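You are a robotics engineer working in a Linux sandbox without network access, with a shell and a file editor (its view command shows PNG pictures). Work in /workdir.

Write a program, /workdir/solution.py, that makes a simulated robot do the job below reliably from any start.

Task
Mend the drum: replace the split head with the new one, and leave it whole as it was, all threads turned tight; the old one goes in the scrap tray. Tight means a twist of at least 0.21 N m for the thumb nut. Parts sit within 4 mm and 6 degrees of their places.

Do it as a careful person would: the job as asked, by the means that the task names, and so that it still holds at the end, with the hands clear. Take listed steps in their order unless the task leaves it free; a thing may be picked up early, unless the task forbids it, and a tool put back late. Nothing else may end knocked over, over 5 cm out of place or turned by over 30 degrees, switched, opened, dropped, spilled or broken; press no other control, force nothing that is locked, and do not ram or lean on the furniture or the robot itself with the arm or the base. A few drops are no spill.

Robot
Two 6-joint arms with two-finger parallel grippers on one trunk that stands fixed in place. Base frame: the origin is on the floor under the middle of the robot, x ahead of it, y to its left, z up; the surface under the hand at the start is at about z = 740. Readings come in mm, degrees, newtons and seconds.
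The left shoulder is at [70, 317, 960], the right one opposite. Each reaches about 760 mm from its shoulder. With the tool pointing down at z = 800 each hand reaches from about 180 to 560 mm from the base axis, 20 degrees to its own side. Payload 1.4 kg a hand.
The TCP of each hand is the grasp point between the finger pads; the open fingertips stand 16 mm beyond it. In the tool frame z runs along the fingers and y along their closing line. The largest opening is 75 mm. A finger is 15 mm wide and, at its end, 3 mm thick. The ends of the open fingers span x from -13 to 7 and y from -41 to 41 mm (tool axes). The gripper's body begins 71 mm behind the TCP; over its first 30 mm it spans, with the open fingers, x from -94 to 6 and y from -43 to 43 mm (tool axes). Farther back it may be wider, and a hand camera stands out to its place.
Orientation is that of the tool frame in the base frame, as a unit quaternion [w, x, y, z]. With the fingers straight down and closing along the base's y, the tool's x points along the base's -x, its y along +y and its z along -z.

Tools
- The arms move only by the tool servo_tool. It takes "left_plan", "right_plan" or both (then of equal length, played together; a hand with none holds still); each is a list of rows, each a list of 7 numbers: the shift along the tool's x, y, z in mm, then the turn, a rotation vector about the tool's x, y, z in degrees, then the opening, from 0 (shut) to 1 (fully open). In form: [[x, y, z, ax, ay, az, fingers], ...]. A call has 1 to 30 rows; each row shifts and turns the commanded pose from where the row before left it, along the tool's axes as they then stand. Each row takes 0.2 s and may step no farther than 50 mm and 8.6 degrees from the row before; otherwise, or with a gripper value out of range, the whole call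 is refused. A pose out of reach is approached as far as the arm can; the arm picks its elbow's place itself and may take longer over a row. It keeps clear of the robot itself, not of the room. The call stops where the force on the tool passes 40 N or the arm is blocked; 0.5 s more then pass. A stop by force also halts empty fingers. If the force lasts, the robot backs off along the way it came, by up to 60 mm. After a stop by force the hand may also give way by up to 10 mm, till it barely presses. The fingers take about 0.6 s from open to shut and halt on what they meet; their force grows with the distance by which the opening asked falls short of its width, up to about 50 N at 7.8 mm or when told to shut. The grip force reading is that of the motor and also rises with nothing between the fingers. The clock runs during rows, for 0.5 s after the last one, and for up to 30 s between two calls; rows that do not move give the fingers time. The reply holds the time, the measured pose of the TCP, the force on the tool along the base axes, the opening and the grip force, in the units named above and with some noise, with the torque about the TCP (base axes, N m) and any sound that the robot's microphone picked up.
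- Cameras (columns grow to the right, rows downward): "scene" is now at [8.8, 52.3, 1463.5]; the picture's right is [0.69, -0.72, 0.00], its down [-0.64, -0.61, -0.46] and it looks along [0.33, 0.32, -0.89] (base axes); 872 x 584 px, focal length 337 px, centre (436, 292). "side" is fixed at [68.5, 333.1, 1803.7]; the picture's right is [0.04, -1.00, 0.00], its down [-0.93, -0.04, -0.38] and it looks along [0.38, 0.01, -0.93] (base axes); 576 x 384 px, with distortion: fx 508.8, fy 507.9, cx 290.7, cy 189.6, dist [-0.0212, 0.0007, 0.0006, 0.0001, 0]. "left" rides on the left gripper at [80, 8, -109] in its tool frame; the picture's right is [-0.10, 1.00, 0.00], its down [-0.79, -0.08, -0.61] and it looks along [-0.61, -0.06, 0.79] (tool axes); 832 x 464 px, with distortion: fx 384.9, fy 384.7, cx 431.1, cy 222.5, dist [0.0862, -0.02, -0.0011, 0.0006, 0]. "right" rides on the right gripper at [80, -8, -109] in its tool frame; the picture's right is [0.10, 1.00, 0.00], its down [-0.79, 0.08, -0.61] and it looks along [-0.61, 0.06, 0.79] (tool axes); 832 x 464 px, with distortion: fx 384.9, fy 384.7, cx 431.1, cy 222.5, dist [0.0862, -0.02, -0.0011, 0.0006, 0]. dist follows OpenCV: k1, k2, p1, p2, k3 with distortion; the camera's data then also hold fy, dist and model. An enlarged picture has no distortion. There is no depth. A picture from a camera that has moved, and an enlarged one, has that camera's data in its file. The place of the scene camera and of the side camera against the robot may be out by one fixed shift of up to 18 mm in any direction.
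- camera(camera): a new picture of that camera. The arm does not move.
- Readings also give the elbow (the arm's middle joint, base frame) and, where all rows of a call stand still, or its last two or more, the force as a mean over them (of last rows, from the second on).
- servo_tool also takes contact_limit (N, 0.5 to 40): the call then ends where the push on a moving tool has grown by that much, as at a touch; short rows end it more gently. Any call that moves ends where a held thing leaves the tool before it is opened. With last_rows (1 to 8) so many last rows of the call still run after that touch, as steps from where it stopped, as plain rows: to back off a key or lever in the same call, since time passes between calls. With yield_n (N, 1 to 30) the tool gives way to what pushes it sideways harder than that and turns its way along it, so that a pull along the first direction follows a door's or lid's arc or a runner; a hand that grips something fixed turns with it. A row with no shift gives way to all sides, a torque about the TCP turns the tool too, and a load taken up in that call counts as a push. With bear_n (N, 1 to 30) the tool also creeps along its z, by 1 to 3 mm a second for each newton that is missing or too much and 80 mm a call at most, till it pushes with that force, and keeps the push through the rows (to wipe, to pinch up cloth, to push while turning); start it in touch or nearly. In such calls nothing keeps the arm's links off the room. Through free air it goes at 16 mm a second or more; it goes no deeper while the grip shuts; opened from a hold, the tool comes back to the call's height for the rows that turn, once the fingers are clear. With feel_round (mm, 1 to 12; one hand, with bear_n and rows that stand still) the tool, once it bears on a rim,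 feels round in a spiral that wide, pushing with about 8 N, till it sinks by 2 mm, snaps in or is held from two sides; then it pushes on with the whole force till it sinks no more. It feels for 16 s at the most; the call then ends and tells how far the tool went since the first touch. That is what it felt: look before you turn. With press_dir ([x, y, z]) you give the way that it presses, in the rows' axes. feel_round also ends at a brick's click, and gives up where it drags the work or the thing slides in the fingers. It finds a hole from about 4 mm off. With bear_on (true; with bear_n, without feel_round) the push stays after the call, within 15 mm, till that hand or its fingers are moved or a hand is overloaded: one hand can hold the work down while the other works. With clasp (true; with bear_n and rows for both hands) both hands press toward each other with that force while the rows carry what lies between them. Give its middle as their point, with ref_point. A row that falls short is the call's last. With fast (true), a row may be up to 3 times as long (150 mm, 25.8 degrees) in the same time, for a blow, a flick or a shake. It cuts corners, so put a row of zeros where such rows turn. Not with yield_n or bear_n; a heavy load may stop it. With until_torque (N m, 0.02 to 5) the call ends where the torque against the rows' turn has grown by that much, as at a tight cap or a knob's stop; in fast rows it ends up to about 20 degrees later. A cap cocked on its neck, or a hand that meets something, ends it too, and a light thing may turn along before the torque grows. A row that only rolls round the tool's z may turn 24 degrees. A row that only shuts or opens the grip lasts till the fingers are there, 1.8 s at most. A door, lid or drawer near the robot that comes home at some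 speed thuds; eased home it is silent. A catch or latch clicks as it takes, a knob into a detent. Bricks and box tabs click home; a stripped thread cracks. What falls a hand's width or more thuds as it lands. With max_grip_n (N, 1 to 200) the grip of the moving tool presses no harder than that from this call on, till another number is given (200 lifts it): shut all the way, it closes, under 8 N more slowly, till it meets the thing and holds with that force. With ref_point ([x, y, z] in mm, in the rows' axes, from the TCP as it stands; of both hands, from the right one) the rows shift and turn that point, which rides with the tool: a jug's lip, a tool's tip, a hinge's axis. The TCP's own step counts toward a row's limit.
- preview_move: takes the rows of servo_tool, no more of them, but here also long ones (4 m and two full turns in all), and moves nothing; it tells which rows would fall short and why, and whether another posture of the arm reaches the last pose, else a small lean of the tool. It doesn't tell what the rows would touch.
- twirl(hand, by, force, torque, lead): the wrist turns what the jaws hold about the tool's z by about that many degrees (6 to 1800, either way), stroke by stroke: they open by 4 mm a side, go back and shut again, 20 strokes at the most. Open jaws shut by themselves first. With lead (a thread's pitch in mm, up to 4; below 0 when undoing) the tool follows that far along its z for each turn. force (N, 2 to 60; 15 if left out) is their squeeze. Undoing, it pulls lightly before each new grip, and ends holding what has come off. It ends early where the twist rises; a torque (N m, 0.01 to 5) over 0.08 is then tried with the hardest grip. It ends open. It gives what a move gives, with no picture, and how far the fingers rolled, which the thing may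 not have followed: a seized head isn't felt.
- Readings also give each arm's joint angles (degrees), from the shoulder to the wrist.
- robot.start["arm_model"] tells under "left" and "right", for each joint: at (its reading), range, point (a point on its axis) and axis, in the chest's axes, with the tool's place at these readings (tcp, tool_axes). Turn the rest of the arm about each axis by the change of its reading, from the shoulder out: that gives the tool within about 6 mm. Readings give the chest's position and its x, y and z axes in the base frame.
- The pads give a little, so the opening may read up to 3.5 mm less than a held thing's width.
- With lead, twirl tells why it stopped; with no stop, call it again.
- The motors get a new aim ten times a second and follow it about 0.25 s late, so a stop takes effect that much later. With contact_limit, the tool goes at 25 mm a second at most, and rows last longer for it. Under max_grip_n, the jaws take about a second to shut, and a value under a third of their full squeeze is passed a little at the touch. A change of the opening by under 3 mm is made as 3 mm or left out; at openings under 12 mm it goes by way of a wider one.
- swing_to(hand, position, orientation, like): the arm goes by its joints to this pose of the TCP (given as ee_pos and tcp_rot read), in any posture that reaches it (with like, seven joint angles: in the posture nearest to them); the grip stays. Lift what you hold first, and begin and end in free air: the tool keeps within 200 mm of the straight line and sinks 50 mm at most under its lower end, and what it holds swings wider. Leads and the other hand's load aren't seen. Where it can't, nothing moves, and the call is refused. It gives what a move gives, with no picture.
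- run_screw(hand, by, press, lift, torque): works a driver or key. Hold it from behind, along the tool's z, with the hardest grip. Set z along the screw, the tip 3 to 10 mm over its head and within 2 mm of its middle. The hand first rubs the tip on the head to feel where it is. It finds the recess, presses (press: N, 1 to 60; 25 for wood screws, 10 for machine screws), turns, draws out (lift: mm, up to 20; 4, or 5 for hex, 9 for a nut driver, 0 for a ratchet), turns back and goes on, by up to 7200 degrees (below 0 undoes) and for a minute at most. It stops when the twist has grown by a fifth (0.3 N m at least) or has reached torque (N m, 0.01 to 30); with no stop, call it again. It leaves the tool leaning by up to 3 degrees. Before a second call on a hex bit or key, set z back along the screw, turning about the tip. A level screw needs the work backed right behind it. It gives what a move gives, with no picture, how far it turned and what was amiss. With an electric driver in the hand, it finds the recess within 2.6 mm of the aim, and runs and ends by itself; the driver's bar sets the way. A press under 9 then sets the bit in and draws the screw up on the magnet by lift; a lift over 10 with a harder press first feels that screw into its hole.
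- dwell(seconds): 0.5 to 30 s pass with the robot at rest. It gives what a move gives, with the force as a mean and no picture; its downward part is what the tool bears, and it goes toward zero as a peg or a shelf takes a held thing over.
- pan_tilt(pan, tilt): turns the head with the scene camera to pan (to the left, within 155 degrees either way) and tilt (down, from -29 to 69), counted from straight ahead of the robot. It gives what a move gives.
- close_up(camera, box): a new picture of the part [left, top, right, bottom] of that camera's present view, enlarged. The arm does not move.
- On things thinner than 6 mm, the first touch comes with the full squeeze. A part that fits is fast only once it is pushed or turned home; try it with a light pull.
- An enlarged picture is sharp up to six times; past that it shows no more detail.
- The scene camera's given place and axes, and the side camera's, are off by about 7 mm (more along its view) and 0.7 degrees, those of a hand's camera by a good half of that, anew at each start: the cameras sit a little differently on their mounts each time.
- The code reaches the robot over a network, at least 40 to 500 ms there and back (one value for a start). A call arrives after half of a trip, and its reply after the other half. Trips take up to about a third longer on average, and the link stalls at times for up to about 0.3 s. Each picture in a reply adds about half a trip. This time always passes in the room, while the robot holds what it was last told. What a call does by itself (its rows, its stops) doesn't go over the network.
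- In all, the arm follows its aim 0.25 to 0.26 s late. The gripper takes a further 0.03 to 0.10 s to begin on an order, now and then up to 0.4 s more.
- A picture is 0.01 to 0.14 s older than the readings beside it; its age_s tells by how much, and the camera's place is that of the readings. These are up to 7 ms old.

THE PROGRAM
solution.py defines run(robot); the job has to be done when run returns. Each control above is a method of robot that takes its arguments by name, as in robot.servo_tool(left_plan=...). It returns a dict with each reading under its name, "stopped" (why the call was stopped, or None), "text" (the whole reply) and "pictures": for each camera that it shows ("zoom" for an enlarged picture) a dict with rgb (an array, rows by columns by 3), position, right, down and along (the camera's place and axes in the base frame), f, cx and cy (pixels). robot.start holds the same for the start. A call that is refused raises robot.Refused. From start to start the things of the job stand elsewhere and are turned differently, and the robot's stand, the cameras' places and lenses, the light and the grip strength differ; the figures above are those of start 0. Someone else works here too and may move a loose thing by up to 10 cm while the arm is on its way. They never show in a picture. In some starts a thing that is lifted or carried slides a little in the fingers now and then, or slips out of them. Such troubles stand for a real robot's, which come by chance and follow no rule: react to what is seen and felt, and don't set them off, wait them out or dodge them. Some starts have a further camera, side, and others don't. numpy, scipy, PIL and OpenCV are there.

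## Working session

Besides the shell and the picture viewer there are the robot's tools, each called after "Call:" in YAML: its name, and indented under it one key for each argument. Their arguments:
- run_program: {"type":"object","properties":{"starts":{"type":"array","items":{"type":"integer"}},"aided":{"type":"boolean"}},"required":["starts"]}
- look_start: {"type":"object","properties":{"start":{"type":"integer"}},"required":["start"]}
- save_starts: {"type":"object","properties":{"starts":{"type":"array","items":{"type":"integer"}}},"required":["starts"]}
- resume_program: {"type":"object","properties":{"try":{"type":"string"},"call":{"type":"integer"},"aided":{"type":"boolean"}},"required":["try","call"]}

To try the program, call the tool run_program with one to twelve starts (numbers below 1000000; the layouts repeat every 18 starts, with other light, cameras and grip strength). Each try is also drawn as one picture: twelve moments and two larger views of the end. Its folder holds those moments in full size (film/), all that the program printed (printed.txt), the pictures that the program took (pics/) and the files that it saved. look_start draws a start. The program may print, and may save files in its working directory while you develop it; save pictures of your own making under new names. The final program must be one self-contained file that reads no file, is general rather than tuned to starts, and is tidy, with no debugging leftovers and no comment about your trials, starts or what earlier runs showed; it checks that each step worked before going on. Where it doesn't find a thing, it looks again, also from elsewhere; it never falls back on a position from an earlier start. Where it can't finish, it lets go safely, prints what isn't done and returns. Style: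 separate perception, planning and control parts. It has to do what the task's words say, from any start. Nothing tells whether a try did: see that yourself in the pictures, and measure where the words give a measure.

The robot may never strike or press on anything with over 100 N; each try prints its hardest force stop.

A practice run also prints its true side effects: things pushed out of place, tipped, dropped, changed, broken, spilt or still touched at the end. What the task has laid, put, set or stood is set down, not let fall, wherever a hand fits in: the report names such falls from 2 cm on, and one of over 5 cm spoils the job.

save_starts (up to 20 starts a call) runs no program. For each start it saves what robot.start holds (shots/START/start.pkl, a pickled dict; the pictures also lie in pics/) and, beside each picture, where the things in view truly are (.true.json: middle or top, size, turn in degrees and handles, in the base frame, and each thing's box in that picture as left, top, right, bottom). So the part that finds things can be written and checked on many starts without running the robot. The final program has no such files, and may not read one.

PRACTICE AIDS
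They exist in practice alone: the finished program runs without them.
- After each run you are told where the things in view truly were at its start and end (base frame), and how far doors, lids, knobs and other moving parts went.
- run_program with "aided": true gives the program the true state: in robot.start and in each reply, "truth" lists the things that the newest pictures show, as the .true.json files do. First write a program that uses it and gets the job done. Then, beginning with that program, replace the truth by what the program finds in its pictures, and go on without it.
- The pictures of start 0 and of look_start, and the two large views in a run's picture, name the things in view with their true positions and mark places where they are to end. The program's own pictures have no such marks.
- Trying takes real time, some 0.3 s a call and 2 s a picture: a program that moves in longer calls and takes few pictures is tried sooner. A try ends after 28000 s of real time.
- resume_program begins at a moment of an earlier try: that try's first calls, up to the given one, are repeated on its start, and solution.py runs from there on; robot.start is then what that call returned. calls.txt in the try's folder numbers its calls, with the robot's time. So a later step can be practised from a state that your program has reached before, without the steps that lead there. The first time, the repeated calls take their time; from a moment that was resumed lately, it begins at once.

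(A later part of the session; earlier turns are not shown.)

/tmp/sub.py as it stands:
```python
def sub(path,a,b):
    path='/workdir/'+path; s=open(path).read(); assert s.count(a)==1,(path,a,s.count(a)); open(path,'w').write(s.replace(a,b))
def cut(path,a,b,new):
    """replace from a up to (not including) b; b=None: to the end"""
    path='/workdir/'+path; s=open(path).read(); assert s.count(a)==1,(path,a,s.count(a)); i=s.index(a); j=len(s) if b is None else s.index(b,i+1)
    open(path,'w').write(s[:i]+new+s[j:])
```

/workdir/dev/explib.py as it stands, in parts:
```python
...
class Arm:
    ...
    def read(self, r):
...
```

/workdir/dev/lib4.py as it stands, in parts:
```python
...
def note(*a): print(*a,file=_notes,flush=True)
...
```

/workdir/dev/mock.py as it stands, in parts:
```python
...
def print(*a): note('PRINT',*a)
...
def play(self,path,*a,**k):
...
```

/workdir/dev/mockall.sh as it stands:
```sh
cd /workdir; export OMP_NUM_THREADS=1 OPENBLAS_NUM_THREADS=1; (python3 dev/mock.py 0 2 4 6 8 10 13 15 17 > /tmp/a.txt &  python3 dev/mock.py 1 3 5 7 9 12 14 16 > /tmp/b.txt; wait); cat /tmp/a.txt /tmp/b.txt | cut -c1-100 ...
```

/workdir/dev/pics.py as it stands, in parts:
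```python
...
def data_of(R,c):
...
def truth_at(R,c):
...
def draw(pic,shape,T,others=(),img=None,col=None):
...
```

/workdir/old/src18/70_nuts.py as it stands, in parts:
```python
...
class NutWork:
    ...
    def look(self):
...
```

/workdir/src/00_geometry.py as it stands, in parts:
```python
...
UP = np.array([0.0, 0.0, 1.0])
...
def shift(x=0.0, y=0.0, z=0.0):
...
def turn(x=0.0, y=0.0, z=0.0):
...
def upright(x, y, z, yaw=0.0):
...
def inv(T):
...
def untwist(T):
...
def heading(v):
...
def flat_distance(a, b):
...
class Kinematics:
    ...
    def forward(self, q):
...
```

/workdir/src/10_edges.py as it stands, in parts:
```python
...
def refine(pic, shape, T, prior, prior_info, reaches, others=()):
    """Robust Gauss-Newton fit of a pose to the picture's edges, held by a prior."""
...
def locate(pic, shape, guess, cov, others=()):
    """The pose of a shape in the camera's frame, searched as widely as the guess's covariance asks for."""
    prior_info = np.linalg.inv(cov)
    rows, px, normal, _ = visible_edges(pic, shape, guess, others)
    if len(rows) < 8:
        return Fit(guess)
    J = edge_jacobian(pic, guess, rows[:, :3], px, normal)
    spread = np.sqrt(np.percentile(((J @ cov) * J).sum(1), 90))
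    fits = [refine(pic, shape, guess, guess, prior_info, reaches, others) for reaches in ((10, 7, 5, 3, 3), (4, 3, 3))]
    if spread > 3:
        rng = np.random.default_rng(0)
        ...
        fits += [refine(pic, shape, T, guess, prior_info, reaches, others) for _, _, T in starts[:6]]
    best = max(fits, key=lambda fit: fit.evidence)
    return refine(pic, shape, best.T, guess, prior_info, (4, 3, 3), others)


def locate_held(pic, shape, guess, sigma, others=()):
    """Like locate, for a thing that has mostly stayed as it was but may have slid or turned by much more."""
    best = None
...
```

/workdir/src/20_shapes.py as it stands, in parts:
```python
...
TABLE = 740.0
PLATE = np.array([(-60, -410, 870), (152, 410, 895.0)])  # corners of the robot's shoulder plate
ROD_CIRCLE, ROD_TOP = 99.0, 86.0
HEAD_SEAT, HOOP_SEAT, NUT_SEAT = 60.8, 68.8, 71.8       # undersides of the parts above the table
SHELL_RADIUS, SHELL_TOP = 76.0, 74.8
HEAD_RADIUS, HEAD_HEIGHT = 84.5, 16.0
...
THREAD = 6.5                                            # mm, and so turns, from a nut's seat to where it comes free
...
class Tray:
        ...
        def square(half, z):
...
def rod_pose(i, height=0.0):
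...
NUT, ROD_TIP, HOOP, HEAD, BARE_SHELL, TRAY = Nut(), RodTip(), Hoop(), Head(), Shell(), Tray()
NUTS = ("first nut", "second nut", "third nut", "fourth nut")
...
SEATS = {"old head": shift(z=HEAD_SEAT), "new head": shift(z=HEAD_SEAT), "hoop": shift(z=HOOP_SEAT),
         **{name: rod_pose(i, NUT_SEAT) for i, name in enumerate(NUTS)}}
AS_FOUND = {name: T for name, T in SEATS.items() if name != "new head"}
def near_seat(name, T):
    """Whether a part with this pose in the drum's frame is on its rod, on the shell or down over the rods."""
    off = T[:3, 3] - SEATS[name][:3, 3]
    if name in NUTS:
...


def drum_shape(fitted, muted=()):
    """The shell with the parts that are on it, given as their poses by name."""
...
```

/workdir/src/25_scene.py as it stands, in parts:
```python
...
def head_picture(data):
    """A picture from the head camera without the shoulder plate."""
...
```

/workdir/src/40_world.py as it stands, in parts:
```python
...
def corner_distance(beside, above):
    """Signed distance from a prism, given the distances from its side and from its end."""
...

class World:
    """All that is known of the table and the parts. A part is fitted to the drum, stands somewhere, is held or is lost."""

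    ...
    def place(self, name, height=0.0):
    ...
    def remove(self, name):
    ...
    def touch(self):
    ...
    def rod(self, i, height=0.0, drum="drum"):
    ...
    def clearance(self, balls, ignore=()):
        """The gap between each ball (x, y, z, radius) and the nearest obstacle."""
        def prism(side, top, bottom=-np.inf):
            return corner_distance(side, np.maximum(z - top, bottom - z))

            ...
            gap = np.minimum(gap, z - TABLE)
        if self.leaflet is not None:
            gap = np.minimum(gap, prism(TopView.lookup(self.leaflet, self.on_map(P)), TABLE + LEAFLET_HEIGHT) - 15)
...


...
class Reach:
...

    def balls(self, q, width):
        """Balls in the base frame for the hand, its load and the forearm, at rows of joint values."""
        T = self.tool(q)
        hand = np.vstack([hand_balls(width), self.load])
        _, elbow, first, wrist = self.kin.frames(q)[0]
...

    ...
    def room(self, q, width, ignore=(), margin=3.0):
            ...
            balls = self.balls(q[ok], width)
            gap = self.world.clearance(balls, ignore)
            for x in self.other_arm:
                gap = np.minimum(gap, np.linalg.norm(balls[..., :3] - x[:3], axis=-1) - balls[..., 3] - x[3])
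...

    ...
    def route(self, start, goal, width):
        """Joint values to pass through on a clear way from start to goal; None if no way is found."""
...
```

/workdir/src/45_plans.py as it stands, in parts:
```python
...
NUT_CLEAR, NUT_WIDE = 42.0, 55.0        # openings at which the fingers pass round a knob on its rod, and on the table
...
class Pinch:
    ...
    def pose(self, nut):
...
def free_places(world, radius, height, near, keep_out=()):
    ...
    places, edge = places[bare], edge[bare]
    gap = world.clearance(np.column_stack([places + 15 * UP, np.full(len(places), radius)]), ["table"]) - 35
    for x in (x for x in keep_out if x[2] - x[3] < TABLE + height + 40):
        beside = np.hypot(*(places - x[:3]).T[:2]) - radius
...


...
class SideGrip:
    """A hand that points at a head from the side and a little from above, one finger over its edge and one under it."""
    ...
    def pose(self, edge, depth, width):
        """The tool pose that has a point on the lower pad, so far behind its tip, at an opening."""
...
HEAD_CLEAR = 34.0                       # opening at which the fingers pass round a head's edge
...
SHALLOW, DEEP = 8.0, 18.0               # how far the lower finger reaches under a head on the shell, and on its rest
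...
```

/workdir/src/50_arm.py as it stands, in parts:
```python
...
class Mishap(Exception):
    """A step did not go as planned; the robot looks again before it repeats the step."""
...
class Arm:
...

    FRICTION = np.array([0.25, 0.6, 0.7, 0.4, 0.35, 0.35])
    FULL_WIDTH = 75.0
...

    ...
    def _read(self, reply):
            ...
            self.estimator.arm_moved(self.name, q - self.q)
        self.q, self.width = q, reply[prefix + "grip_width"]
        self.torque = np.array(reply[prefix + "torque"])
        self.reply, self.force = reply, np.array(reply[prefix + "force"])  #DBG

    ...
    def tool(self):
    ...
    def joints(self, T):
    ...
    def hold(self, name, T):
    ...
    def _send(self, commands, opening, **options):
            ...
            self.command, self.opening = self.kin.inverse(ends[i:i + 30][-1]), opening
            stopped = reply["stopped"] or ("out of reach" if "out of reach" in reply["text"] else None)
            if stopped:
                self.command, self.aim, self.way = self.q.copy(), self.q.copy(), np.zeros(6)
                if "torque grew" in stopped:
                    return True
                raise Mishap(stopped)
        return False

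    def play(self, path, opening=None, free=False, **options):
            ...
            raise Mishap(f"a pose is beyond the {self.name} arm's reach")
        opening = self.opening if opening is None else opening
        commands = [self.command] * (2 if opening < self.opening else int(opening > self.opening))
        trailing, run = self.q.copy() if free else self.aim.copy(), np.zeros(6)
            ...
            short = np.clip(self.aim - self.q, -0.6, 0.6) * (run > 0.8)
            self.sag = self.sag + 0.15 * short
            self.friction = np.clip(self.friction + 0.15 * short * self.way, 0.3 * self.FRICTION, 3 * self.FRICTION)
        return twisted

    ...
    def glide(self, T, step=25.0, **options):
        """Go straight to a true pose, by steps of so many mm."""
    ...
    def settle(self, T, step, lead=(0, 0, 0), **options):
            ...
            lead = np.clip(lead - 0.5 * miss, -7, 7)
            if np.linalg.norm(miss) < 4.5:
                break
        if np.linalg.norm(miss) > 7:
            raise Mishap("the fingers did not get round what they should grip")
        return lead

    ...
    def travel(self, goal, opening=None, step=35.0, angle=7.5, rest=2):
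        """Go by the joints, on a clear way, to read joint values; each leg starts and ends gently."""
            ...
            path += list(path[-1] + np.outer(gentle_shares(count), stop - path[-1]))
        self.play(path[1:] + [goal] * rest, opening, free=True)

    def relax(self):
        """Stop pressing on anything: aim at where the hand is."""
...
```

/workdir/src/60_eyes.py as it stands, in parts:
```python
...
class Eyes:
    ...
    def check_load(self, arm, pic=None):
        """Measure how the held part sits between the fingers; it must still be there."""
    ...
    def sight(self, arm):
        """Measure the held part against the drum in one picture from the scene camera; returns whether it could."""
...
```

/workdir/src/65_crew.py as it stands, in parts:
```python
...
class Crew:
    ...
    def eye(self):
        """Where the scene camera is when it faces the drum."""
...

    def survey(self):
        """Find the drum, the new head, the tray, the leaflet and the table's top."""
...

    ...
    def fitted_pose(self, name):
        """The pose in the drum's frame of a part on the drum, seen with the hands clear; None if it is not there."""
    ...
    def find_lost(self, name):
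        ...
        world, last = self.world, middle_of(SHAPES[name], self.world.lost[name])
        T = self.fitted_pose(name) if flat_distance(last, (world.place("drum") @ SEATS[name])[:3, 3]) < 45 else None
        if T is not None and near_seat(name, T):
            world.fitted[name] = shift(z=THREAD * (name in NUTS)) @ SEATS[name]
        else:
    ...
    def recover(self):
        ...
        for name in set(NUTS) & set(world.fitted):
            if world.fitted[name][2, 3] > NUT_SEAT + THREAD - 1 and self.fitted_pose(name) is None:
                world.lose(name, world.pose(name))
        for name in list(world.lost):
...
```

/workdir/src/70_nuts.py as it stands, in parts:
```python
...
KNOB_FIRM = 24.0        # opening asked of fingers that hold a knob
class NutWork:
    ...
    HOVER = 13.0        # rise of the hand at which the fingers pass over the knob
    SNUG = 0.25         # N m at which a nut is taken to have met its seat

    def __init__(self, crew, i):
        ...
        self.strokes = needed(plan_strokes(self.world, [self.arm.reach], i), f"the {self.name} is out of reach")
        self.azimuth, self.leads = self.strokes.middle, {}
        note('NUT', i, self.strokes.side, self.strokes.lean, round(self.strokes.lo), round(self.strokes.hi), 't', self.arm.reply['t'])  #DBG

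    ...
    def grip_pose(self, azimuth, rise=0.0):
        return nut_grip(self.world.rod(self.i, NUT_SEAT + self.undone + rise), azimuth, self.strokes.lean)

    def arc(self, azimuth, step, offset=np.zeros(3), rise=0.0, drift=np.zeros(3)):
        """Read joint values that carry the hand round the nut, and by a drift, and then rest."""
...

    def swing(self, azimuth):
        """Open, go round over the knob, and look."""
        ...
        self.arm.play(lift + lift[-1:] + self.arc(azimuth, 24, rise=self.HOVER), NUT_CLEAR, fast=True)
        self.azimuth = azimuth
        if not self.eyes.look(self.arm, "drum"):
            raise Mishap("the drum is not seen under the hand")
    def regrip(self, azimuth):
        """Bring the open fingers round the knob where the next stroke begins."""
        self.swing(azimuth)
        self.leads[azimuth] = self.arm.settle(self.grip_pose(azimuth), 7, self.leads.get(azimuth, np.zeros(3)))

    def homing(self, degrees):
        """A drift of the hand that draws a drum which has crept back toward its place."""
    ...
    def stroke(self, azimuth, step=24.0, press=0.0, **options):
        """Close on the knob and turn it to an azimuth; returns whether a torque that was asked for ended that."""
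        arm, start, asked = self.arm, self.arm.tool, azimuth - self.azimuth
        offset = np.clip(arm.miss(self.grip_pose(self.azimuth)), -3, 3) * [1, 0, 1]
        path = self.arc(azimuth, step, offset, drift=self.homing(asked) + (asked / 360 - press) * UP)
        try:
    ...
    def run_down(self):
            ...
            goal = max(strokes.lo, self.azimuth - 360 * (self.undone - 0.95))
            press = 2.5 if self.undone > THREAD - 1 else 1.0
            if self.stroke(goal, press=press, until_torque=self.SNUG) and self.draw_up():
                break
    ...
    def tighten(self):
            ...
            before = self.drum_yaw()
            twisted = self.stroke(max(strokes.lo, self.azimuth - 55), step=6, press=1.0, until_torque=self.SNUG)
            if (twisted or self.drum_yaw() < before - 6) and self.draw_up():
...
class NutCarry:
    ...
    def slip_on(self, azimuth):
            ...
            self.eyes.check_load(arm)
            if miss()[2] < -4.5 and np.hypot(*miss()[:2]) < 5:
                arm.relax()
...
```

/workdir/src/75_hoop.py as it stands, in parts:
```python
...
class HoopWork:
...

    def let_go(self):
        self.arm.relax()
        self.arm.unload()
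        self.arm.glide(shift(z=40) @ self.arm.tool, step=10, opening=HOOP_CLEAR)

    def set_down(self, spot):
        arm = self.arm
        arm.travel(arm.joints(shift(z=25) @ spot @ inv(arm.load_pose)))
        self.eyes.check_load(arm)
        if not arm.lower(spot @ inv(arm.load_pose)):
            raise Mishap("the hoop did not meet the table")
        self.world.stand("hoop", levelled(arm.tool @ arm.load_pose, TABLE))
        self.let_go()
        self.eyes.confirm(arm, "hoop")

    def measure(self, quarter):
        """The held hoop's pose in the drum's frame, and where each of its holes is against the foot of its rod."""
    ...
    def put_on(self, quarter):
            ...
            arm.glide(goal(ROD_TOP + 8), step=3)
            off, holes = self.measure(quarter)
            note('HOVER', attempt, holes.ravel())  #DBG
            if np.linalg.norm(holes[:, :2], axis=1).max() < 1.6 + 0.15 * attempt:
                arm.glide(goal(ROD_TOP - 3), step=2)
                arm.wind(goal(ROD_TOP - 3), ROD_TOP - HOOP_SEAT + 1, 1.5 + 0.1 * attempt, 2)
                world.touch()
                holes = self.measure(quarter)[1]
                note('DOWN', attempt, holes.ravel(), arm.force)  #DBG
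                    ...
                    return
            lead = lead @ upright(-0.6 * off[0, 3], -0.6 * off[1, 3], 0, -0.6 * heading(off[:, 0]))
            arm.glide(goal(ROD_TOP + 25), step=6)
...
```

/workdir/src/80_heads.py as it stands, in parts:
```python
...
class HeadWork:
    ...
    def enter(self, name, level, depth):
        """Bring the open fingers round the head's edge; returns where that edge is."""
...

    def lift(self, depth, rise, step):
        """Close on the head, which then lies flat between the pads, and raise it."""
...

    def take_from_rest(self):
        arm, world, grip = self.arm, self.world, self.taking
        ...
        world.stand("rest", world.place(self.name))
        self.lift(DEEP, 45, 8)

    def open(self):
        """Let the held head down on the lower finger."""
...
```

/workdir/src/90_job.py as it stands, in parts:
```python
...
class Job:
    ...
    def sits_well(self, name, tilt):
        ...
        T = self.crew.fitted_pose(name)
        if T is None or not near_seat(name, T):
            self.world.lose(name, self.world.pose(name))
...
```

```bash
cd /workdir && cp -r src /tmp/src_020 && cat > /tmp/e1.py <<'EOF'
exec(open('/tmp/sub.py').read())
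# A
sub('src/50_arm.py','''        self.q, self.width = q, reply[prefix + "grip_width"]
''','''        self.q, self.width, self.angles = q, reply[prefix + "grip_width"], reply[prefix + "joint angles"]
''')
sub('src/50_arm.py','''            stopped = reply["stopped"] or ("out of reach" if "out of reach" in reply["text"] else None)
            if stopped:
                self.command, self.aim, self.way = self.q.copy(), self.q.copy(), np.zeros(6)
                if "torque grew" in stopped:
                    return True
                raise Mishap(stopped)
        return False
''','''            if reply["stopped"]:
                self.command, self.aim, self.way = self.q.copy(), self.q.copy(), np.zeros(6)
                if "torque grew" in reply["stopped"]:
                    return True
                raise Mishap(reply["stopped"])
            if "out of reach" in reply["text"]:
                raise Mishap(f"a pose is beyond the {self.name} arm's reach")
        return False

    def _anchor(self):
        """Command the present pose outright, since the small errors of rows add up in the commanded pose."""
        command = self.q + self.sag
        T = self.kin.forward(command)
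        try:
            reply = self.robot.swing_to(hand=self.name, position=T[:3, 3].tolist(), like=self.angles,
                                        orientation=np.roll(Rotation.from_matrix(T[:3, :3]).as_quat(), 1).tolist())
        except self.robot.Refused:
            note('   anchor refused')  #DBG
            return
        before = self.q  #DBG
        self._read(reply)
        if np.abs(self.q - before).max() > 0.5: note('   anchor moved', self.q - before)  #DBG
        self.command, self.aim, self.way = self.q.copy() if reply["stopped"] else command, self.q.copy(), np.zeros(6)
''')
sub('src/50_arm.py','''            self.sag = self.sag + 0.15 * short
''','''            self.sag = np.clip(self.sag + 0.1 * short, -0.5, 0.5)
''')
sub('src/50_arm.py','''FRICTION = np.array([0.25, 0.6, 0.7, 0.4, 0.35, 0.35])''','''FRICTION = np.array([0.25, 0.8, 0.7, 0.45, 0.35, 0.4])''')
sub('src/50_arm.py','''0.3 * self.FRICTION, 3 * self.FRICTION)''','''0.4 * self.FRICTION, 2 * self.FRICTION)''')
sub('src/50_arm.py','''        opening = self.opening if opening is None else opening
        stops = self.reach.route(''','''        self._anchor()
        opening = self.opening if opening is None else opening
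        stops = self.reach.route(''')
sub('src/50_arm.py','''        self.play(path[1:] + [goal] * rest, opening, free=True)
''','''        self.play(path[1:] + [goal] * rest, opening, free=True)
        note('   travel', self.name[0], 'miss', self.aim - self.q, 'fr', self.friction, 'sag', self.sag)  #DBG
''')
# C
sub('src/50_arm.py','''            if np.linalg.norm(miss) < 4.5:
                break
        if np.linalg.norm(miss) > 7:
''','''            if np.linalg.norm(miss) < 4.5 and miss[2] < 3:
                break
        if np.linalg.norm(miss) > 7 or miss[2] > 4.5:
''')
# B
sub('src/40_world.py','''class World:
''','''def body_clearance(balls):
    """The gap between each ball (x, y, z, radius) and the room that the robot keeps free round its plate and trunk."""
    x, y, z, radius = np.moveaxis(balls, -1, 0)
    plate = corner_distance(np.maximum(x - PLATE[1, 0], np.abs(y) - PLATE[1, 1]), np.maximum(z - PLATE[1, 2], PLATE[0, 2] - z))
    return np.minimum(plate - 14, np.hypot(x, y) - 90) - radius


class World:
''')
cut('src/40_world.py','''        def prism(side, top, bottom=-np.inf):''','''        if self.leaflet is not None:''','''        def prism(side, top):
            return corner_distance(side, P[..., 2] - top)

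        P = balls[..., :3]
        gap = P[..., 2] - (-np.inf if "table" in ignore else TABLE)
''')
sub('src/40_world.py','''    def balls(self, q, width):
        """Balls in the base frame for the hand, its load and the forearm, at rows of joint values."""
        T = self.tool(q)
''','''    def balls(self, q, width, as_read=False):
        """Balls in the base frame for the hand, its load and the forearm, at rows of joint values."""
        T = self.kin.forward(q) if as_read else self.tool(q)
''')
sub('src/40_world.py','''            gap = self.world.clearance(balls, ignore)
''','''            gap = np.minimum(self.world.clearance(balls, ignore), body_clearance(self.balls(q[ok], width, as_read=True)))
''')
sub('src/45_plans.py','''    gap = world.clearance(np.column_stack([places + 15 * UP, np.full(len(places), radius)]), ["table"]) - 35
''','''    balls = np.column_stack([places + 15 * UP, np.full(len(places), radius)])
    gap = np.minimum(world.clearance(balls, ["table"]), body_clearance(balls)) - 35
''')
# C
sub('src/70_nuts.py','''    SNUG = 0.25 ''','''    LOWEST = 2.5        # a nut nearer to its seat than this is taken higher up, so that the fingers pass over the hoop
    SNUG = 0.25 ''')
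sub('src/70_nuts.py','''NUT_SEAT + self.undone + rise)''','''NUT_SEAT + max(self.undone, self.LOWEST) + rise)''')
sub('src/70_nuts.py','''        self.azimuth, self.leads = self.strokes.middle, {}
''','''        self.azimuth = self.entry = self.strokes.middle     # of the hand now, and as it last went down round the knob
        self.leads = {}
''')
cut('src/70_nuts.py','''    def swing(self, azimuth):''','''        self.azimuth = azimuth
        if not self.eyes.look''','''    def let_go(self):
        """Open and raise the fingers over the knob; one that has caught on the hoop is turned back out."""
        arm, hover = self.arm, self.grip_pose(self.azimuth, self.HOVER)
        arm.glide(hover, opening=NUT_CLEAR, fast=True)
        if arm.miss(hover)[2] > 7: note('   let go miss', arm.miss(hover), arm.width, arm.force)  #DBG
        if arm.miss(hover)[2] > 9:
            arm.play(self.arc(self.entry, 6, rise=self.HOVER), KNOB_FIRM + 8)
            raise Mishap(f"the fingers did not come free of the {self.name}")

    def swing(self, azimuth):
        """Let go, go round over the knob, and look."""
        self.let_go()
        self.arm.play(self.arc(azimuth, 24, rise=self.HOVER), fast=True)
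''')
sub('src/70_nuts.py','''        self.swing(azimuth)
        self.leads[azimuth] =''','''        self.swing(azimuth)
        self.entry = azimuth
        self.leads[azimuth] =''')
sub('src/70_nuts.py','''offset = np.clip(arm.miss(self.grip_pose(self.azimuth)), -3, 3) * [1, 0, 1]''','''offset = np.clip(arm.miss(self.grip_pose(self.azimuth)), (-3, 0, -3), (3, 0, 1.5))''')
sub('src/70_nuts.py','''drift=self.homing(asked) + (asked / 360 - press) * UP)''','''drift=self.homing(asked) + (asked / 360 - press) * UP)''')
sub('src/70_nuts.py','''            press = 2.5 if self.undone > THREAD - 1 else 1.0
            if self.stroke(goal, press=press, until_torque''','''            if self.stroke(goal, press=2.5 * (self.undone > THREAD - 1), until_torque''')
sub('src/70_nuts.py','''step=6, press=1.0, until_torque''','''step=6, until_torque''')
# F
sub('src/70_nuts.py','''if miss()[2] < -4.5 and np.hypot(*miss()[:2]) < 5:''','''if -11.5 < miss()[2] < -4.5 and np.hypot(*miss()[:2]) < 5:''')
sub('src/65_crew.py','''            if world.fitted[name][2, 3] > NUT_SEAT + THREAD - 1 and self.fitted_pose(name) is None:
''','''            if world.fitted[name][2, 3] > NUT_SEAT + THREAD - 1 and not near_seat(name, self.fitted_pose(name)):
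''')
sub('src/65_crew.py','''        T = self.fitted_pose(name) if flat_distance(last, (world.place("drum") @ SEATS[name])[:3, 3]) < 45 else None
        if T is not None and near_seat(name, T):
''','''        if flat_distance(last, (world.place("drum") @ SEATS[name])[:3, 3]) < 45 and near_seat(name, self.fitted_pose(name)):
''')
sub('src/90_job.py','''if T is None or not near_seat(name, T):''','''if not near_seat(name, T):''')
sub('src/20_shapes.py','''    """Whether a part with this pose in the drum's frame is on its rod, on the shell or down over the rods."""
''','''    """Whether a part with this pose in the drum's frame (None: unseen) is on its rod, on the shell or over the rods."""
    if T is None:
        return False
''')
# D
cut('src/80_heads.py','''    def lift(self, depth, rise, step):''','''    def take_from_rest(self):''','''    def lift(self, depth, way):
        """Close on the head, which then lies flat between the pads, and raise it."""
        arm, flat = self.arm, SideGrip(self.arm.name, self.taking.roll, 0, 0)
        arm.grip(0)
        by_ring = arm.width < HEAD_HEIGHT - 5
        arm.hold(self.name, inv(flat.pose(flat.edge(np.zeros(3)), *((5, arm.width + 1) if by_ring else (depth, HEAD_HEIGHT)))))
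        self.world.remove(self.name)
        arm.glide(shift(*way) @ arm.tool, step=6, free=True)
        self.eyes.check_load(arm)

    def take_from_shell(self):
        """Tilt the head up on the lower finger until it lies along the fingers, and only then close them."""
        arm, grip = self.arm, self.taking
        edge = self.enter("drum", HEAD_SEAT, SHALLOW - 1)
        self.world.touch()
        tilt = np.radians(grip.pitch + 1)
        raised = edge + (HEAD_RADIUS + SHELL_RADIUS) * (np.sin(tilt) * UP + (1 - np.cos(tilt)) * grip.ahead)
        arm.glide(grip.pose(edge + 20 * UP, SHALLOW, HEAD_CLEAR), step=4)
        arm.glide(grip.pose(raised, SHALLOW + 5, HEAD_HEIGHT), step=4)
        self.lift(SHALLOW + 3, 35 * UP + 3 * grip.ahead)

''')
sub('src/80_heads.py','''self.lift(DEEP, 45, 8)''','''self.lift(DEEP, 45 * UP)''')
# E
cut('src/75_hoop.py','''    def measure(self, quarter):''','''                arm.glide(goal(ROD_TOP - 3), step=2)''','''    def offset(self, quarter):
        """The held hoop's pose in the drum's frame."""
        return inv(self.world.place("drum") @ quarter) @ self.arm.tool @ self.arm.load_pose

    def measure(self, quarter):
        """Where each hole of the held hoop is against the foot of its rod."""
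        arm = self.arm
        if arm.width < 1 or not self.eyes.sight(arm):
            self.eyes.check_load(arm)
            self.eyes.look(arm, "drum")
        return np.array([(self.offset(quarter) @ rod_pose(i) - rod_pose(i))[:3, 3] for i in range(4)])

    def put_on(self, quarter):
        """Thread the four ears over the rods."""
        arm, world, lead = self.arm, self.world, np.eye(4)

        def goal(height):
            return world.place("drum", height) @ quarter @ lead @ inv(arm.load_pose)

        self.eyes.look(self.eyes.scene, "drum")
        arm.travel(arm.joints(goal(ROD_TOP + 25)))
        self.eyes.check_load(arm)
        self.measure(quarter)
        for attempt in range(12):
            arm.glide(goal(ROD_TOP + 8), step=3)
            miss = self.offset(quarter)
            holes = self.measure(quarter)
            note('HOVER', attempt, holes.ravel(), 'miss', miss[:2, 3], round(heading(miss[:, 0]), 1))  #DBG
            if np.linalg.norm(holes[:, :2], axis=1).max() < 1.6 + 0.15 * attempt:
''')
sub('src/75_hoop.py','''holes = self.measure(quarter)[1]''','''holes = self.measure(quarter)''')
sub('src/75_hoop.py','''upright(-0.6 * off[0, 3], -0.6 * off[1, 3], 0, -0.6 * heading(off[:, 0]))''','''upright(-0.7 * miss[0, 3], -0.7 * miss[1, 3], 0, -0.7 * heading(miss[:, 0]))''')
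sub('dev/mock.py','''def survey(self):''','''    def swing_to(s,hand,position,orientation,like):
        s.t+=0.9; s.r=dict(s.r); s.r[hand+'_ee_pos']=position; s.r[hand+'_tcp_rot']=orientation; return s.r
def survey(self):''')
EOF
python3 /tmp/e1.py && bash build.sh dev/lib4.py && cat dev/mockall.sh && cat dev/pics.py dev/off.py && grep -n "# 6[5-9][0-9] \|#  6[5-9]" runs/020_start5/notes.txt | cut -c1-170 | sed -n 1,60p
```

```text
cd /workdir; export OMP_NUM_THREADS=1 OPENBLAS_NUM_THREADS=1; (python3 dev/mock.py 0 2 4 6 8 10 13 15 17 > /tmp/a.txt &  python3 dev/mock.py 1 3 5 7 9 12 14 16 > /tmp/b.txt; wait); cat /tmp/a.txt /tmp/b.txt | cut -c1-1000
# offline access to the pictures of a run by call number
exec(open('/workdir/dev/off.py').read())
import functools
@functools.lru_cache(None)
def runlog(R):
    L=pickle.load(open(R+'/log.pkl','rb'))
    nums=sorted({int(os.path.basename(f).split('_')[0]) for f in glob.glob(R+'/pics/*.png')})
    calls=[i for i,(n,kw,r) in enumerate(L) if r.get('pictures')]
    if len(nums)==len(calls)-1: calls=calls[1:]
    return L,dict(zip(calls,nums))
def data_of(R,c):
    L,m=runlog(R); name,d=next(iter(L[c][2]['pictures'].items()))
    return dict(d,rgb=cv2.imread(glob.glob(R+'/pics/%03d_*.png'%m[c])[0])[...,::-1].copy())
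def truth_at(R,c):
    L,_=runlog(R); t=L[c][2].get('truth'); return t['things'] if isinstance(t,dict) else t
def smaller(d,k):
    d=dict(d); d['rgb']=cv2.resize(d['rgb'],None,fx=1/k,fy=1/k,interpolation=cv2.INTER_AREA)
    for key in ('f','cx','cy'): d[key]/=k
    return d
def draw(pic,shape,T,others=(),img=None,col=None):
    if img is None: img=np.ascontiguousarray(pic.rgb[...,::-1]).copy()
    rows,px,n,s=visible_edges(pic,shape,T,others)
    cols=[(0,0,255),(0,255,0),(255,0,0),(255,0,255),(255,255,0),(0,160,255)]
    for r,p in zip(rows,px): cv2.circle(img,tuple(np.rint(p*16).astype(int)),14,col or cols[int(r[9])%6],-1,cv2.LINE_AA,4)
    return img
import pickle,sys,glob,time,os
def note(*a): pass
exec(''.join(open(f).read() for f in sorted(glob.glob('/workdir/src/*.py'))))
np.set_printoptions(precision=1, suppress=True, linewidth=220)
START=pickle.load(open('/workdir/shots/0/start.pkl','rb'))
def maps():
    if os.path.exists('/workdir/dev/maps.pkl'): return pickle.load(open('/workdir/dev/maps.pkl','rb'))
    out={}
    for f in sorted(glob.glob('/workdir/runs/01[34]_start*/scene.pkl')):
        data,t=pickle.load(open(f,'rb'))[0]; t=t['things'] if isinstance(t,dict) else t
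        pic=head_picture(data); D=find_drum(pic,pic.pose); col=Colours(pic,pic.pose,D); H=find_new_head(pic,pic.pose,col,D); Tr=find_tray(pic,pic.pose,col)
        if H is None: H=upright(686,167,771); continue
        rt=[(D,118,105),(H,100,47)]; w,l=map_table(pic,pic.pose,col,rt); b=table_outline(w)
        for d2,_ in pickle.load(open(f,'rb'))[1:]:
            p2=head_picture(d2); w|=b&map_table(p2,p2.pose,Colours(p2,p2.pose,D),rt)[0]
        c=[x for x in t if x['name']=='drum hoop'][0]['centre']
        out[int(f.split('start')[1].split('/')[0])%18]=(D,H,Tr,w,l,np.r_[np.array(c[:2])-D[:2,3],0])
    pickle.dump(out,open('/workdir/dev/maps.pkl','wb')); return out
689: look old head s 0.4 # 650 sup 0.60 n 361 sur 2 d [-0.1  0.2  0.6 -0. ] est [ 310.9 -380.6] 0.0 true [303, -377, 752] -121 0
692:   # 652 servo_tool ["left hand out of reach, approached as far as the arm can: row 10 (row 10: the arm would meet the robot's body; short by 11.0 mm and 0.0 degrees)
693:MISHAP # 652 _send < play < travel < pick_up < fetch < fit_nuts | out of reach
695: look drum s 0.4 # 659 sup 0.41 n 957 sur 3 d [-2.2 -1.7  0.2 -0.3] est [360.2 -67. ] 7.9 
696:  core s 0 # 659 sup 0.73 n 194 sur 1 d [ 0.8  0.6 -0.2  0.1]
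697: look tray s 0.4 # 661 sup 0.56 n 281 sur 2 d [-0.1  0.  -0.4 -0. ] est [ 301.  -354.3] 57.0 true [295, -348, 755] -123 0
698: look first nut s 0.4 # 663 sup 0.77 n 106 sur 0 d [ 0. -0.  0.  0.] est [ 532.5 -140.6] 23.9 true [524, -137, 758] -138 0
699: look fourth nut s 0.4 # 664 sup 0.75 n 101 sur 0 d [ 0.  -0.1 -0.  -0. ] est [ 452.7 -205.6] -116.4 true [444, -203, 758] 171 0
700: look third nut s 0.4 # 666 sup 0.78 n 73 sur 0 d [ 0.1 -0.1 -0.   0. ] est [ 247.6 -130. ] 112.6 true [238, -126, 758] 129 0
701: look old head s 0.4 # 668 sup 0.60 n 361 sur 2 d [ 0.   0.   0.6 -0. ] est [ 310.9 -380.5] 0.0 true [303, -377, 752] -121 0
704:   # 670 servo_tool ["left hand out of reach, approached as far as the arm can: row 8 (row 8: the arm would meet the robot's body; short by 17.0 mm and 3.0 degrees)"]
705:MISHAP # 670 _send < play < travel < pick_up < fetch < fit_nuts | out of reach
707: look drum s 0.4 # 677 sup 0.04 n 966 sur 25 d [12.7  3.3  0.6 -0.9] est [359.8 -67.4] 7.8 
708: look drum s 6 # 677 sup 0.05 n 931 sur 60 d [50.7 -1.6  0.4  2.6] est [359.8 -67.4] 7.8 
709: look drum s 40 # 677 sup 0.33 n 711 sur 11 d [-92.5 -82.7  -0.1 -15.3] est [359.8 -67.4] 7.8 
710:  core s 0 # 677 sup 0.32 n 124 sur 1 d [ 1.2 -0.4  0.1 -0.2]
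711: look tray s 0.4 # 679 sup 0.10 n 218 sur 0 d [ 0.   0.2 -0.2  0. ] est [ 301.  -354.3] 57.0 true [266, -398, 755] -109 0
712: look tray s 6 # 679 sup 0.19 n 246 sur 55 d [-42.1 -11.9   0.2   6.2] est [ 301.  -354.3] 57.0 true [266, -398, 755] -109 0
713: look tray s 40 # 679 sup 0.49 n 229 sur 3 d [-54.9  -2.4  -0.1  13.4] est [ 301.  -354.3] 57.0 true [266, -398, 755] -109 0
714: look first nut s 0.4 # 681 sup 0.78 n 106 sur 0 d [ 0. -0.  0.  0.] est [ 532.5 -140.5] 23.9 true [524, -137, 758] -138 0
715: look fourth nut s 0.4 # 682 sup 0.79 n 101 sur 0 d [-0.  0. -0. -0.] est [ 452.7 -205.6] -116.4 true [444, -203, 758] 171 0
716: look third nut s 0.4 # 684 sup 0.00 n 0 sur 0 d [0. 0. 0. 0.] est [ 247.7 -129.9] 112.6 true [297, -64, 831] -126 0
717: look third nut s 6 # 684 sup 0.00 n 0 sur 0 d [0. 0. 0. 0.] est [ 247.7 -129.9] 112.6 true [297, -64, 831] -126 0
718: look old head s 0.4 # 686 sup 0.09 n 361 sur 0 d [-0.3 -0.2 -0.1  0. ] est [ 310.9 -380.4] 0.0 true [283, -414, 752] -110 0
719: look old head s 6 # 686 sup 0.12 n 361 sur 30 d [-11.6 -30.8   0.2  -0. ] est [ 310.9 -380.4] 0.0 true [283, -414, 752] -110 0
722: look first nut r 0.4 # 688 sup 0.68 n 109 sur 5 d [2.  0.7 1.2 0.1] est [ 532.5 -140.6] 23.9 true [524, -137, 758] -138 0
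724: held first nut # 692 sup 0.73 n 82 moved [ 0.4 -0.  -1.2  0.7 -0.5 -0. ] tilt 0.5 w 27.9 est [ 530.3 -140.3  789.5] true [522, -137, 788] -138 1
726: look drum r 0.4 # 694 sup 0.54 n 175 sur 2 d [ 0.8 -1.2  0.1 -0.7] est [ 280.8 -162.1] -7.7 true [270, -159, 783] -151 0
727:  core r 0 # 694 sup 0.04 n 18 sur 0 d [-0.1  0.2  0.   0. ]
728: look drum r 0.4 # 696 sup 0.55 n 182 sur 2 d [ 1.  -1.2  0.  -1. ] est [ 280.8 -162.2] -7.7 true [270, -159, 783] -151 0
729:  core r 0 # 696 sup 0.03 n 18 sur 0 d [ 0.  -0.1  0.  -0. ]
730: held first nut # 697 sup 0.74 n 82 moved [ 0.2  0.  -0.4 -0.1 -0.   0. ] tilt 0.1 w 27.9 est [ 379.1 -174.8  868.9] true [367, -170, 869] -155 0
```

```bash
cd /workdir && cat > /tmp/yaw.py <<'EOF'
exec(open('/workdir/dev/pics.py').read())
R='/workdir/runs/020_start5'
for c in (659,677):
    print([ (x['name'],x['centre'],x['yaw'],x['tilt']) for x in truth_at(R,c) if 'drum' in x['name'] and 'centre' in x])
pic=head_picture(data_of(R,677)); fitted={k:v for k,v in AS_FOUND.items() if k not in NUTS}; fitted[NUTS[1]]=SEATS[NUTS[1]]
print(AS_FOUND.keys())
ims=[]
guess=inv(pic.pose)@upright(280.8,-162.1,TABLE,-7.7)
shape=drum_shape(fitted)
for yaw in (-24,-16,-8,0,8,16,24):
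    f=locate(pic,shape,guess@turn(z=yaw),np.diag(np.square([8,8,3,1,1,2.5])))
    core=locate(pic,drum_shape(fitted,muted=(HEAD,HOOP)),f.T,np.diag(np.square([1,1,1,.3,.3,1.5])))
    print(yaw,untwist(inv(guess)@f.T),round(f.support,2),f.count,round(f.evidence),round(core.support,2))
    if yaw in (0,-8,8): ims.append(draw(pic,shape,f.T))
cv2.imwrite('view/a.png',cv2.resize(np.hstack(ims),None,fx=.6,fy=.6,interpolation=cv2.INTER_AREA))
EOF
python3 /tmp/yaw.py; grep -n "NUT \|CHECKPOINT" runs/020_start5/notes.txt | cut -c1-80
```

```text
[('drum hoop', [348.0, -66.0, 821.0], -127.0, 0)]
[('drum hoop', [270.0, -159.0, 821.0], -150.0, 0)]
dict_keys(['old head', 'hoop', 'first nut', 'second nut', 'third nut', 'fourth nut'])
-24 [  2.6  -8.8  -1.5   0.7   0.9 -28.5] 0.31 764 81 0.17
-16 [  1.8  -8.5   1.4  -0.3  -0.  -10.9] 0.35 729 111 0.72
-8 [ 2.3 -8.7  0.2 -0.2  0.4 -8.4] 0.42 727 163 0.73
0 [ 2.4 -8.6 -0.9  0.6  1.  -3.1] 0.34 726 104 0.58
8 [ 2.7 -8.8 -1.7  1.   0.7  3.8] 0.33 709 93 0.28
16 [ 2.3 -8.7  0.1 -0.1  0.4 17. ] 0.32 708 82 0.22
24 [ 1.9 -8.5  0.6  0.1  0.6 22.7] 0.31 708 78 0.19
1:CHECKPOINT 0 0 find the parts t 0 real 0
13:CHECKPOINT 1 16 take the thumb nuts off t 25.8 real 32
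39:NUT 0 right 8 -75 135 t 63.5
110:NUT 3 right 0 -81 129 t 211.3
201:NUT 1 left 0 -147 63 t 384.5
271:NUT 2 left 0 -167 43 t 533.7
341:CHECKPOINT 2 322 take the hoop off t 676.4 real 1024
353:CHECKPOINT 3 334 put the split head in the scrap tray t 707.0 real 1065
447:CHECKPOINT 4 454 lay the new head on the shell t 896.9 real 1306
480:CHECKPOINT 5 486 put the hoop back t 956.7 real 1391
610:CHECKPOINT 6 566 put the thumb nuts back t 1075.9 real 1626
625:NUT 1 left 0 -148 62 t 1103.2
734:NUT 0 right 0 -84 126 t 1329.8
758:NUT 0 right 0 -86 124 t 1354.1
778:NUT 0 right 0 -86 124 t 1390.8
798:NUT 0 right 0 -86 124 t 1423.7
818:NUT 0 right 0 -86 124 t 1458.1
838:NUT 0 right 0 -86 124 t 1492.6
858:NUT 0 right 0 -86 124 t 1526.9
```

View /workdir/view/a.png

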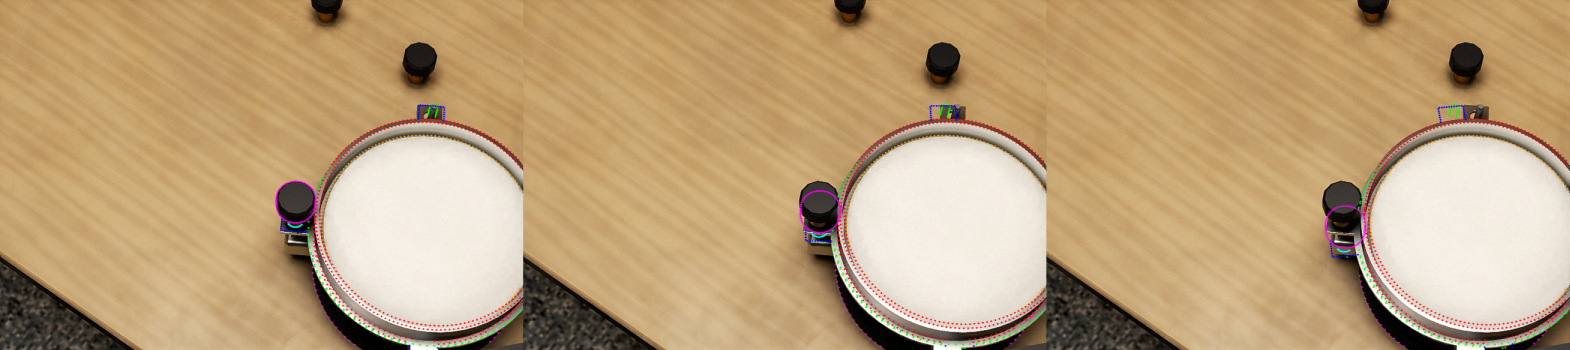

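```bash
cd /workdir && cat > /tmp/e2.py <<'EOF'
exec(open('/tmp/sub.py').read())
sub('src/10_edges.py','''    best = max(fits, key=lambda fit: fit.evidence)
    return refine(''','''    best = max(fits, key=lambda fit: fit.evidence)
    if cov[5, 5] > 20:
        yaws = np.arange(5.0, min(3 * np.sqrt(cov[5, 5]), 45), 5)
        fits += [refine(pic, shape, best.T @ turn(z=yaw), guess, prior_info, (8, 5, 3), others) for yaw in (*yaws, *-yaws)]
        best = max(fits, key=lambda fit: fit.evidence)
    return refine(''')
EOF
python3 /tmp/e2.py; cat >> /tmp/yaw.py <<'EOF'
t=time.time(); guess=inv(pic.pose)@upright(359.8,-67.4,TABLE,7.8)
f=locate(pic,shape,guess,np.diag(np.square([40,40,3,1,1,15]))); print(untwist(inv(guess)@f.T),f.support,f.surprise,time.time()-t)
EOF
python3 /tmp/yaw.py | tail -1; bash dev/mockall.sh
```

```text
[-91.1 -92.5  -2.9   0.9   2.4 -14.9] 0.3585463890178244 18.93767023107304 1.023378849029541
0 t 1218 cpu 16 llllrl hoop take [(-7, 'l'), (-2, 'l'), (3, 'l')] | MISHAP slip_on < fetch < fit_nuts the first nut does not go over its rod | MISHAP slip_on < fetch < fit_nuts the first nut does not go over its rod | MISHAP slip_on < fetch < fit_nuts the first nut does not go over its rod | MISHAP slip_on < fetch < fit_nuts the first nut does not go over its rod | MISHAP slip_on < fetch < fit_nuts the first nut does not go over its rod | MISHAP slip_on < fetch < fit_nuts the first nut does not go over its rod | MISHAP slip_on < fetch < fit_nuts the first nut does not go over its rod
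2 t 1375 cpu 21 lllrrr hoop take [(-3, 'l'), (3, 'l'), (7, 'l')] | MISHAP slip_on < fetch < fit_nuts the first nut does not go over its rod | MISHAP slip_on < fetch < fit_nuts the first nut does not go over its rod | MISHAP slip_on < fetch < fit_nuts the first nut does not go over its rod | MISHAP slip_on < fetch < fit_nuts the first nut does not go over its rod | MISHAP slip_on < fetch < fit_nuts the first nut does not go over its rod | MISHAP slip_on < fetch < fit_nuts the first nut does not go over its rod | MISHAP slip_on < fetch < fit_nuts the first nut does not go over its rod
4 t 1257 cpu 30 llrrll hoop take [(-1, 'l'), (3, 'l'), (4, 'l')] | MISHAP slip_on < fetch < fit_nuts the first nut does not go over its rod | MISHAP slip_on < fetch < fit_nuts the first nut does not go over its rod | MISHAP slip_on < fetch < fit_nuts the first nut does not go over its rod | MISHAP slip_on < fetch < fit_nuts the first nut does not go over its rod | MISHAP slip_on < fetch < fit_nuts the first nut does not go over its rod | MISHAP slip_on < fetch < fit_nuts the first nut does not go over its rod | MISHAP slip_on < fetch < fit_nuts the first nut does not go over its rod
6 t 1272 cpu 40 rrllrl hoop take [(-5, 'r'), (-2, 'r'), (3, 'r')] | MISHAP slip_on < fetch < fit_nuts the first nut does not go over its rod | MISHAP slip_on < fetch < fit_nuts the first nut does not go over its rod | MISHAP slip_on < fetch < fit_nuts the first nut does not go over its rod | MISHAP slip_on < fetch < fit_nuts the first nut does not go over its rod | MISHAP slip_on < fetch < fit_nuts the first nut does not go over its rod | MISHAP slip_on < fetch < fit_nuts the first nut does not go over its rod | MISHAP slip_on < fetch < fit_nuts the first nut does not go over its rod
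8 t 1285 cpu 29 lllrll hoop take [(-3, 'l'), (5, 'l'), (3, 'l')] | MISHAP slip_on < fetch < fit_nuts the first nut does not go over its rod | MISHAP slip_on < fetch < fit_nuts the first nut does not go over its rod | MISHAP slip_on < fetch < fit_nuts the first nut does not go over its rod | MISHAP slip_on < fetch < fit_nuts the first nut does not go over its rod | MISHAP slip_on < fetch < fit_nuts the first nut does not go over its rod | MISHAP slip_on < fetch < fit_nuts the first nut does not go over its rod | MISHAP slip_on < fetch < fit_nuts the first nut does not go over its rod
10 t 1276 cpu 35 lllrll hoop take [(-3, 'r'), (-2, 'r'), (3, 'r')] | MISHAP slip_on < fetch < fit_nuts the fourth nut does not go over its rod | MISHAP slip_on < fetch < fit_nuts the fourth nut does not go over its rod | MISHAP slip_on < fetch < fit_nuts the fourth nut does not go over its rod | MISHAP slip_on < fetch < fit_nuts the fourth nut does not go over its rod | MISHAP slip_on < fetch < fit_nuts the fourth nut does not go over its rod | MISHAP slip_on < fetch < fit_nuts the fourth nut does not go over its rod | MISHAP slip_on < fetch < fit_nuts the fourth nut does not go over its rod
13 t 1285 cpu 28 lllrll hoop take [(-3, 'l'), (-2, 'l'), (3, 'l')] | MISHAP slip_on < fetch < fit_nuts the first nut does not go over its rod | MISHAP slip_on < fetch < fit_nuts the first nut does not go over its rod | MISHAP slip_on < fetch < fit_nuts the first nut does not go over its rod | MISHAP slip_on < fetch < fit_nuts the first nut does not go over its rod | MISHAP slip_on < fetch < fit_nuts the first nut does not go over its rod | MISHAP slip_on < fetch < fit_nuts the first nut does not go over its rod | MISHAP slip_on < fetch < fit_nuts the first nut does not go over its rod
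15 t 1279 cpu 28 lllrll hoop take [(-3, 'l'), (2, 'l'), (3, 'l')] | MISHAP slip_on < fetch < fit_nuts the first nut does not go over its rod | MISHAP slip_on < fetch < fit_nuts the first nut does not go over its rod | MISHAP slip_on < fetch < fit_nuts the first nut does not go over its rod | MISHAP slip_on < fetch < fit_nuts the first nut does not go over its rod | MISHAP slip_on < fetch < fit_nuts the first nut does not go over its rod | MISHAP slip_on < fetch < fit_nuts the first nut does not go over its rod | MISHAP slip_on < fetch < fit_nuts the first nut does not go over its rod
17 t 1223 cpu 30 rrrlrl hoop take [(-1, 'l'), (-1, 'l'), (4, 'l'), (0, 'r'), (4, 'r'), (9, 'r')] | MISHAP slip_on < fetch < fit_nuts the second nut does not go over its rod | MISHAP slip_on < fetch < fit_nuts the second nut does not go over its rod | MISHAP slip_on < fetch < fit_nuts the second nut does not go over its rod | MISHAP slip_on < fetch < fit_nuts the second nut does not go over its rod | MISHAP slip_on < fetch < fit_nuts the second nut does not go over its rod | MISHAP slip_on < fetch < fit_nuts the second nut does not go over its rod | MISHAP slip_on < fetch < fit_nuts the second nut does not go over its rod
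1 t 1292 cpu 29 lllrll hoop take [(-3, 'l'), (2, 'l'), (3, 'l')] | MISHAP slip_on < fetch < fit_nuts the first nut does not go over its rod | MISHAP slip_on < fetch < fit_nuts the first nut does not go over its rod | MISHAP slip_on < fetch < fit_nuts the first nut does not go over its rod | MISHAP slip_on < fetch < fit_nuts the first nut does not go over its rod | MISHAP slip_on < fetch < fit_nuts the first nut does not go over its rod | MISHAP slip_on < fetch < fit_nuts the first nut does not go over its rod | MISHAP slip_on < fetch < fit_nuts the first nut does not go over its rod
3 t 1290 cpu 31 lllrll hoop take [(-3, 'l'), (-1, 'l'), (4, 'l')] | MISHAP slip_on < fetch < fit_nuts the first nut does not go over its rod | MISHAP slip_on < fetch < fit_nuts the first nut does not go over its rod | MISHAP slip_on < fetch < fit_nuts the first nut does not go over its rod | MISHAP slip_on < fetch < fit_nuts the first nut does not go over its rod | MISHAP slip_on < fetch < fit_nuts the first nut does not go over its rod | MISHAP slip_on < fetch < fit_nuts the first nut does not go over its rod | MISHAP slip_on < fetch < fit_nuts the first nut does not go over its rod
5 t 1255 cpu 33 rrllll hoop take [(3, 'l'), (4, 'l'), (9, 'l'), (-7, 'r'), (-1, 'r'), (4, 'r')] | MISHAP slip_on < fetch < fit_nuts the first nut does not go over its rod | MISHAP slip_on < fetch < fit_nuts the first nut does not go over its rod | MISHAP slip_on < fetch < fit_nuts the first nut does not go over its rod | MISHAP slip_on < fetch < fit_nuts the first nut does not go over its rod | MISHAP slip_on < fetch < fit_nuts the first nut does not go over its rod | MISHAP slip_on < fetch < fit_nuts the first nut does not go over its rod | MISHAP slip_on < fetch < fit_nuts the first nut does not go over its rod
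7 t 1274 cpu 31 lllrll hoop take [(-3, 'l'), (2, 'l'), (4, 'l')] | MISHAP slip_on < fetch < fit_nuts the first nut does not go over its rod | MISHAP slip_on < fetch < fit_nuts the first nut does not go over its rod | MISHAP slip_on < fetch < fit_nuts the first nut does not go over its rod | MISHAP slip_on < fetch < fit_nuts the first nut does not go over its rod | MISHAP slip_on < fetch < fit_nuts the first nut does not go over its rod | MISHAP slip_on < fetch < fit_nuts the first nut does not go over its rod | MISHAP slip_on < fetch < fit_nuts the first nut does not go over its rod
9 t 1272 cpu 24 lllrll hoop take [(-3, 'l'), (2, 'l'), (4, 'l')] | MISHAP slip_on < fetch < fit_nuts the first nut does not go over its rod | MISHAP slip_on < fetch < fit_nuts the first nut does not go over its rod | MISHAP slip_on < fetch < fit_nuts the first nut does not go over its rod | MISHAP slip_on < fetch < fit_nuts the first nut does not go over its rod | MISHAP slip_on < fetch < fit_nuts the first nut does not go over its rod | MISHAP slip_on < fetch < fit_nuts the first nut does not go over its rod | MISHAP slip_on < fetch < fit_nuts the first nut does not go over its rod
12 t 1285 cpu 30 lllrll hoop take [(-3, 'l'), (5, 'l'), (3, 'l')] | MISHAP slip_on < fetch < fit_nuts the first nut does not go over its rod | MISHAP slip_on < fetch < fit_nuts the first nut does not go over its rod | MISHAP slip_on < fetch < fit_nuts the first nut does not go over its rod | MISHAP slip_on < fetch < fit_nuts the first nut does not go over its rod | MISHAP slip_on < fetch < fit_nuts the first nut does not go over its rod | MISHAP slip_on < fetch < fit_nuts the first nut does not go over its rod | MISHAP slip_on < fetch < fit_nuts the first nut does not go over its rod
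14 t 1283 cpu 28 lllrrl hoop take [(4, 'l')] | MISHAP slip_on < fetch < fit_nuts the first nut does not go over its rod | MISHAP slip_on < fetch < fit_nuts the first nut does not go over its rod | MISHAP slip_on < fetch < fit_nuts the first nut does not go over its rod | MISHAP slip_on < fetch < fit_nuts the first nut does not go over its rod | MISHAP slip_on < fetch < fit_nuts the first nut does not go over its rod | MISHAP slip_on < fetch < fit_nuts the first nut does not go over its rod | MISHAP slip_on < fetch < fit_nuts the first nut does not go over its rod
16 t 1281 cpu 24 lllrrl hoop take [(4, 'l')] | MISHAP slip_on < fetch < fit_nuts the first nut does not go over its rod | MISHAP slip_on < fetch < fit_nuts the first nut does not go over its rod | MISHAP slip_on < fetch < fit_nuts the first nut does not go over its rod | MISHAP slip_on < fetch < fit_nuts the first nut does not go over its rod | MISHAP slip_on < fetch < fit_nuts the first nut does not go over its rod | MISHAP slip_on < fetch < fit_nuts the first nut does not go over its rod | MISHAP slip_on < fetch < fit_nuts the first nut does not go over its rod
```

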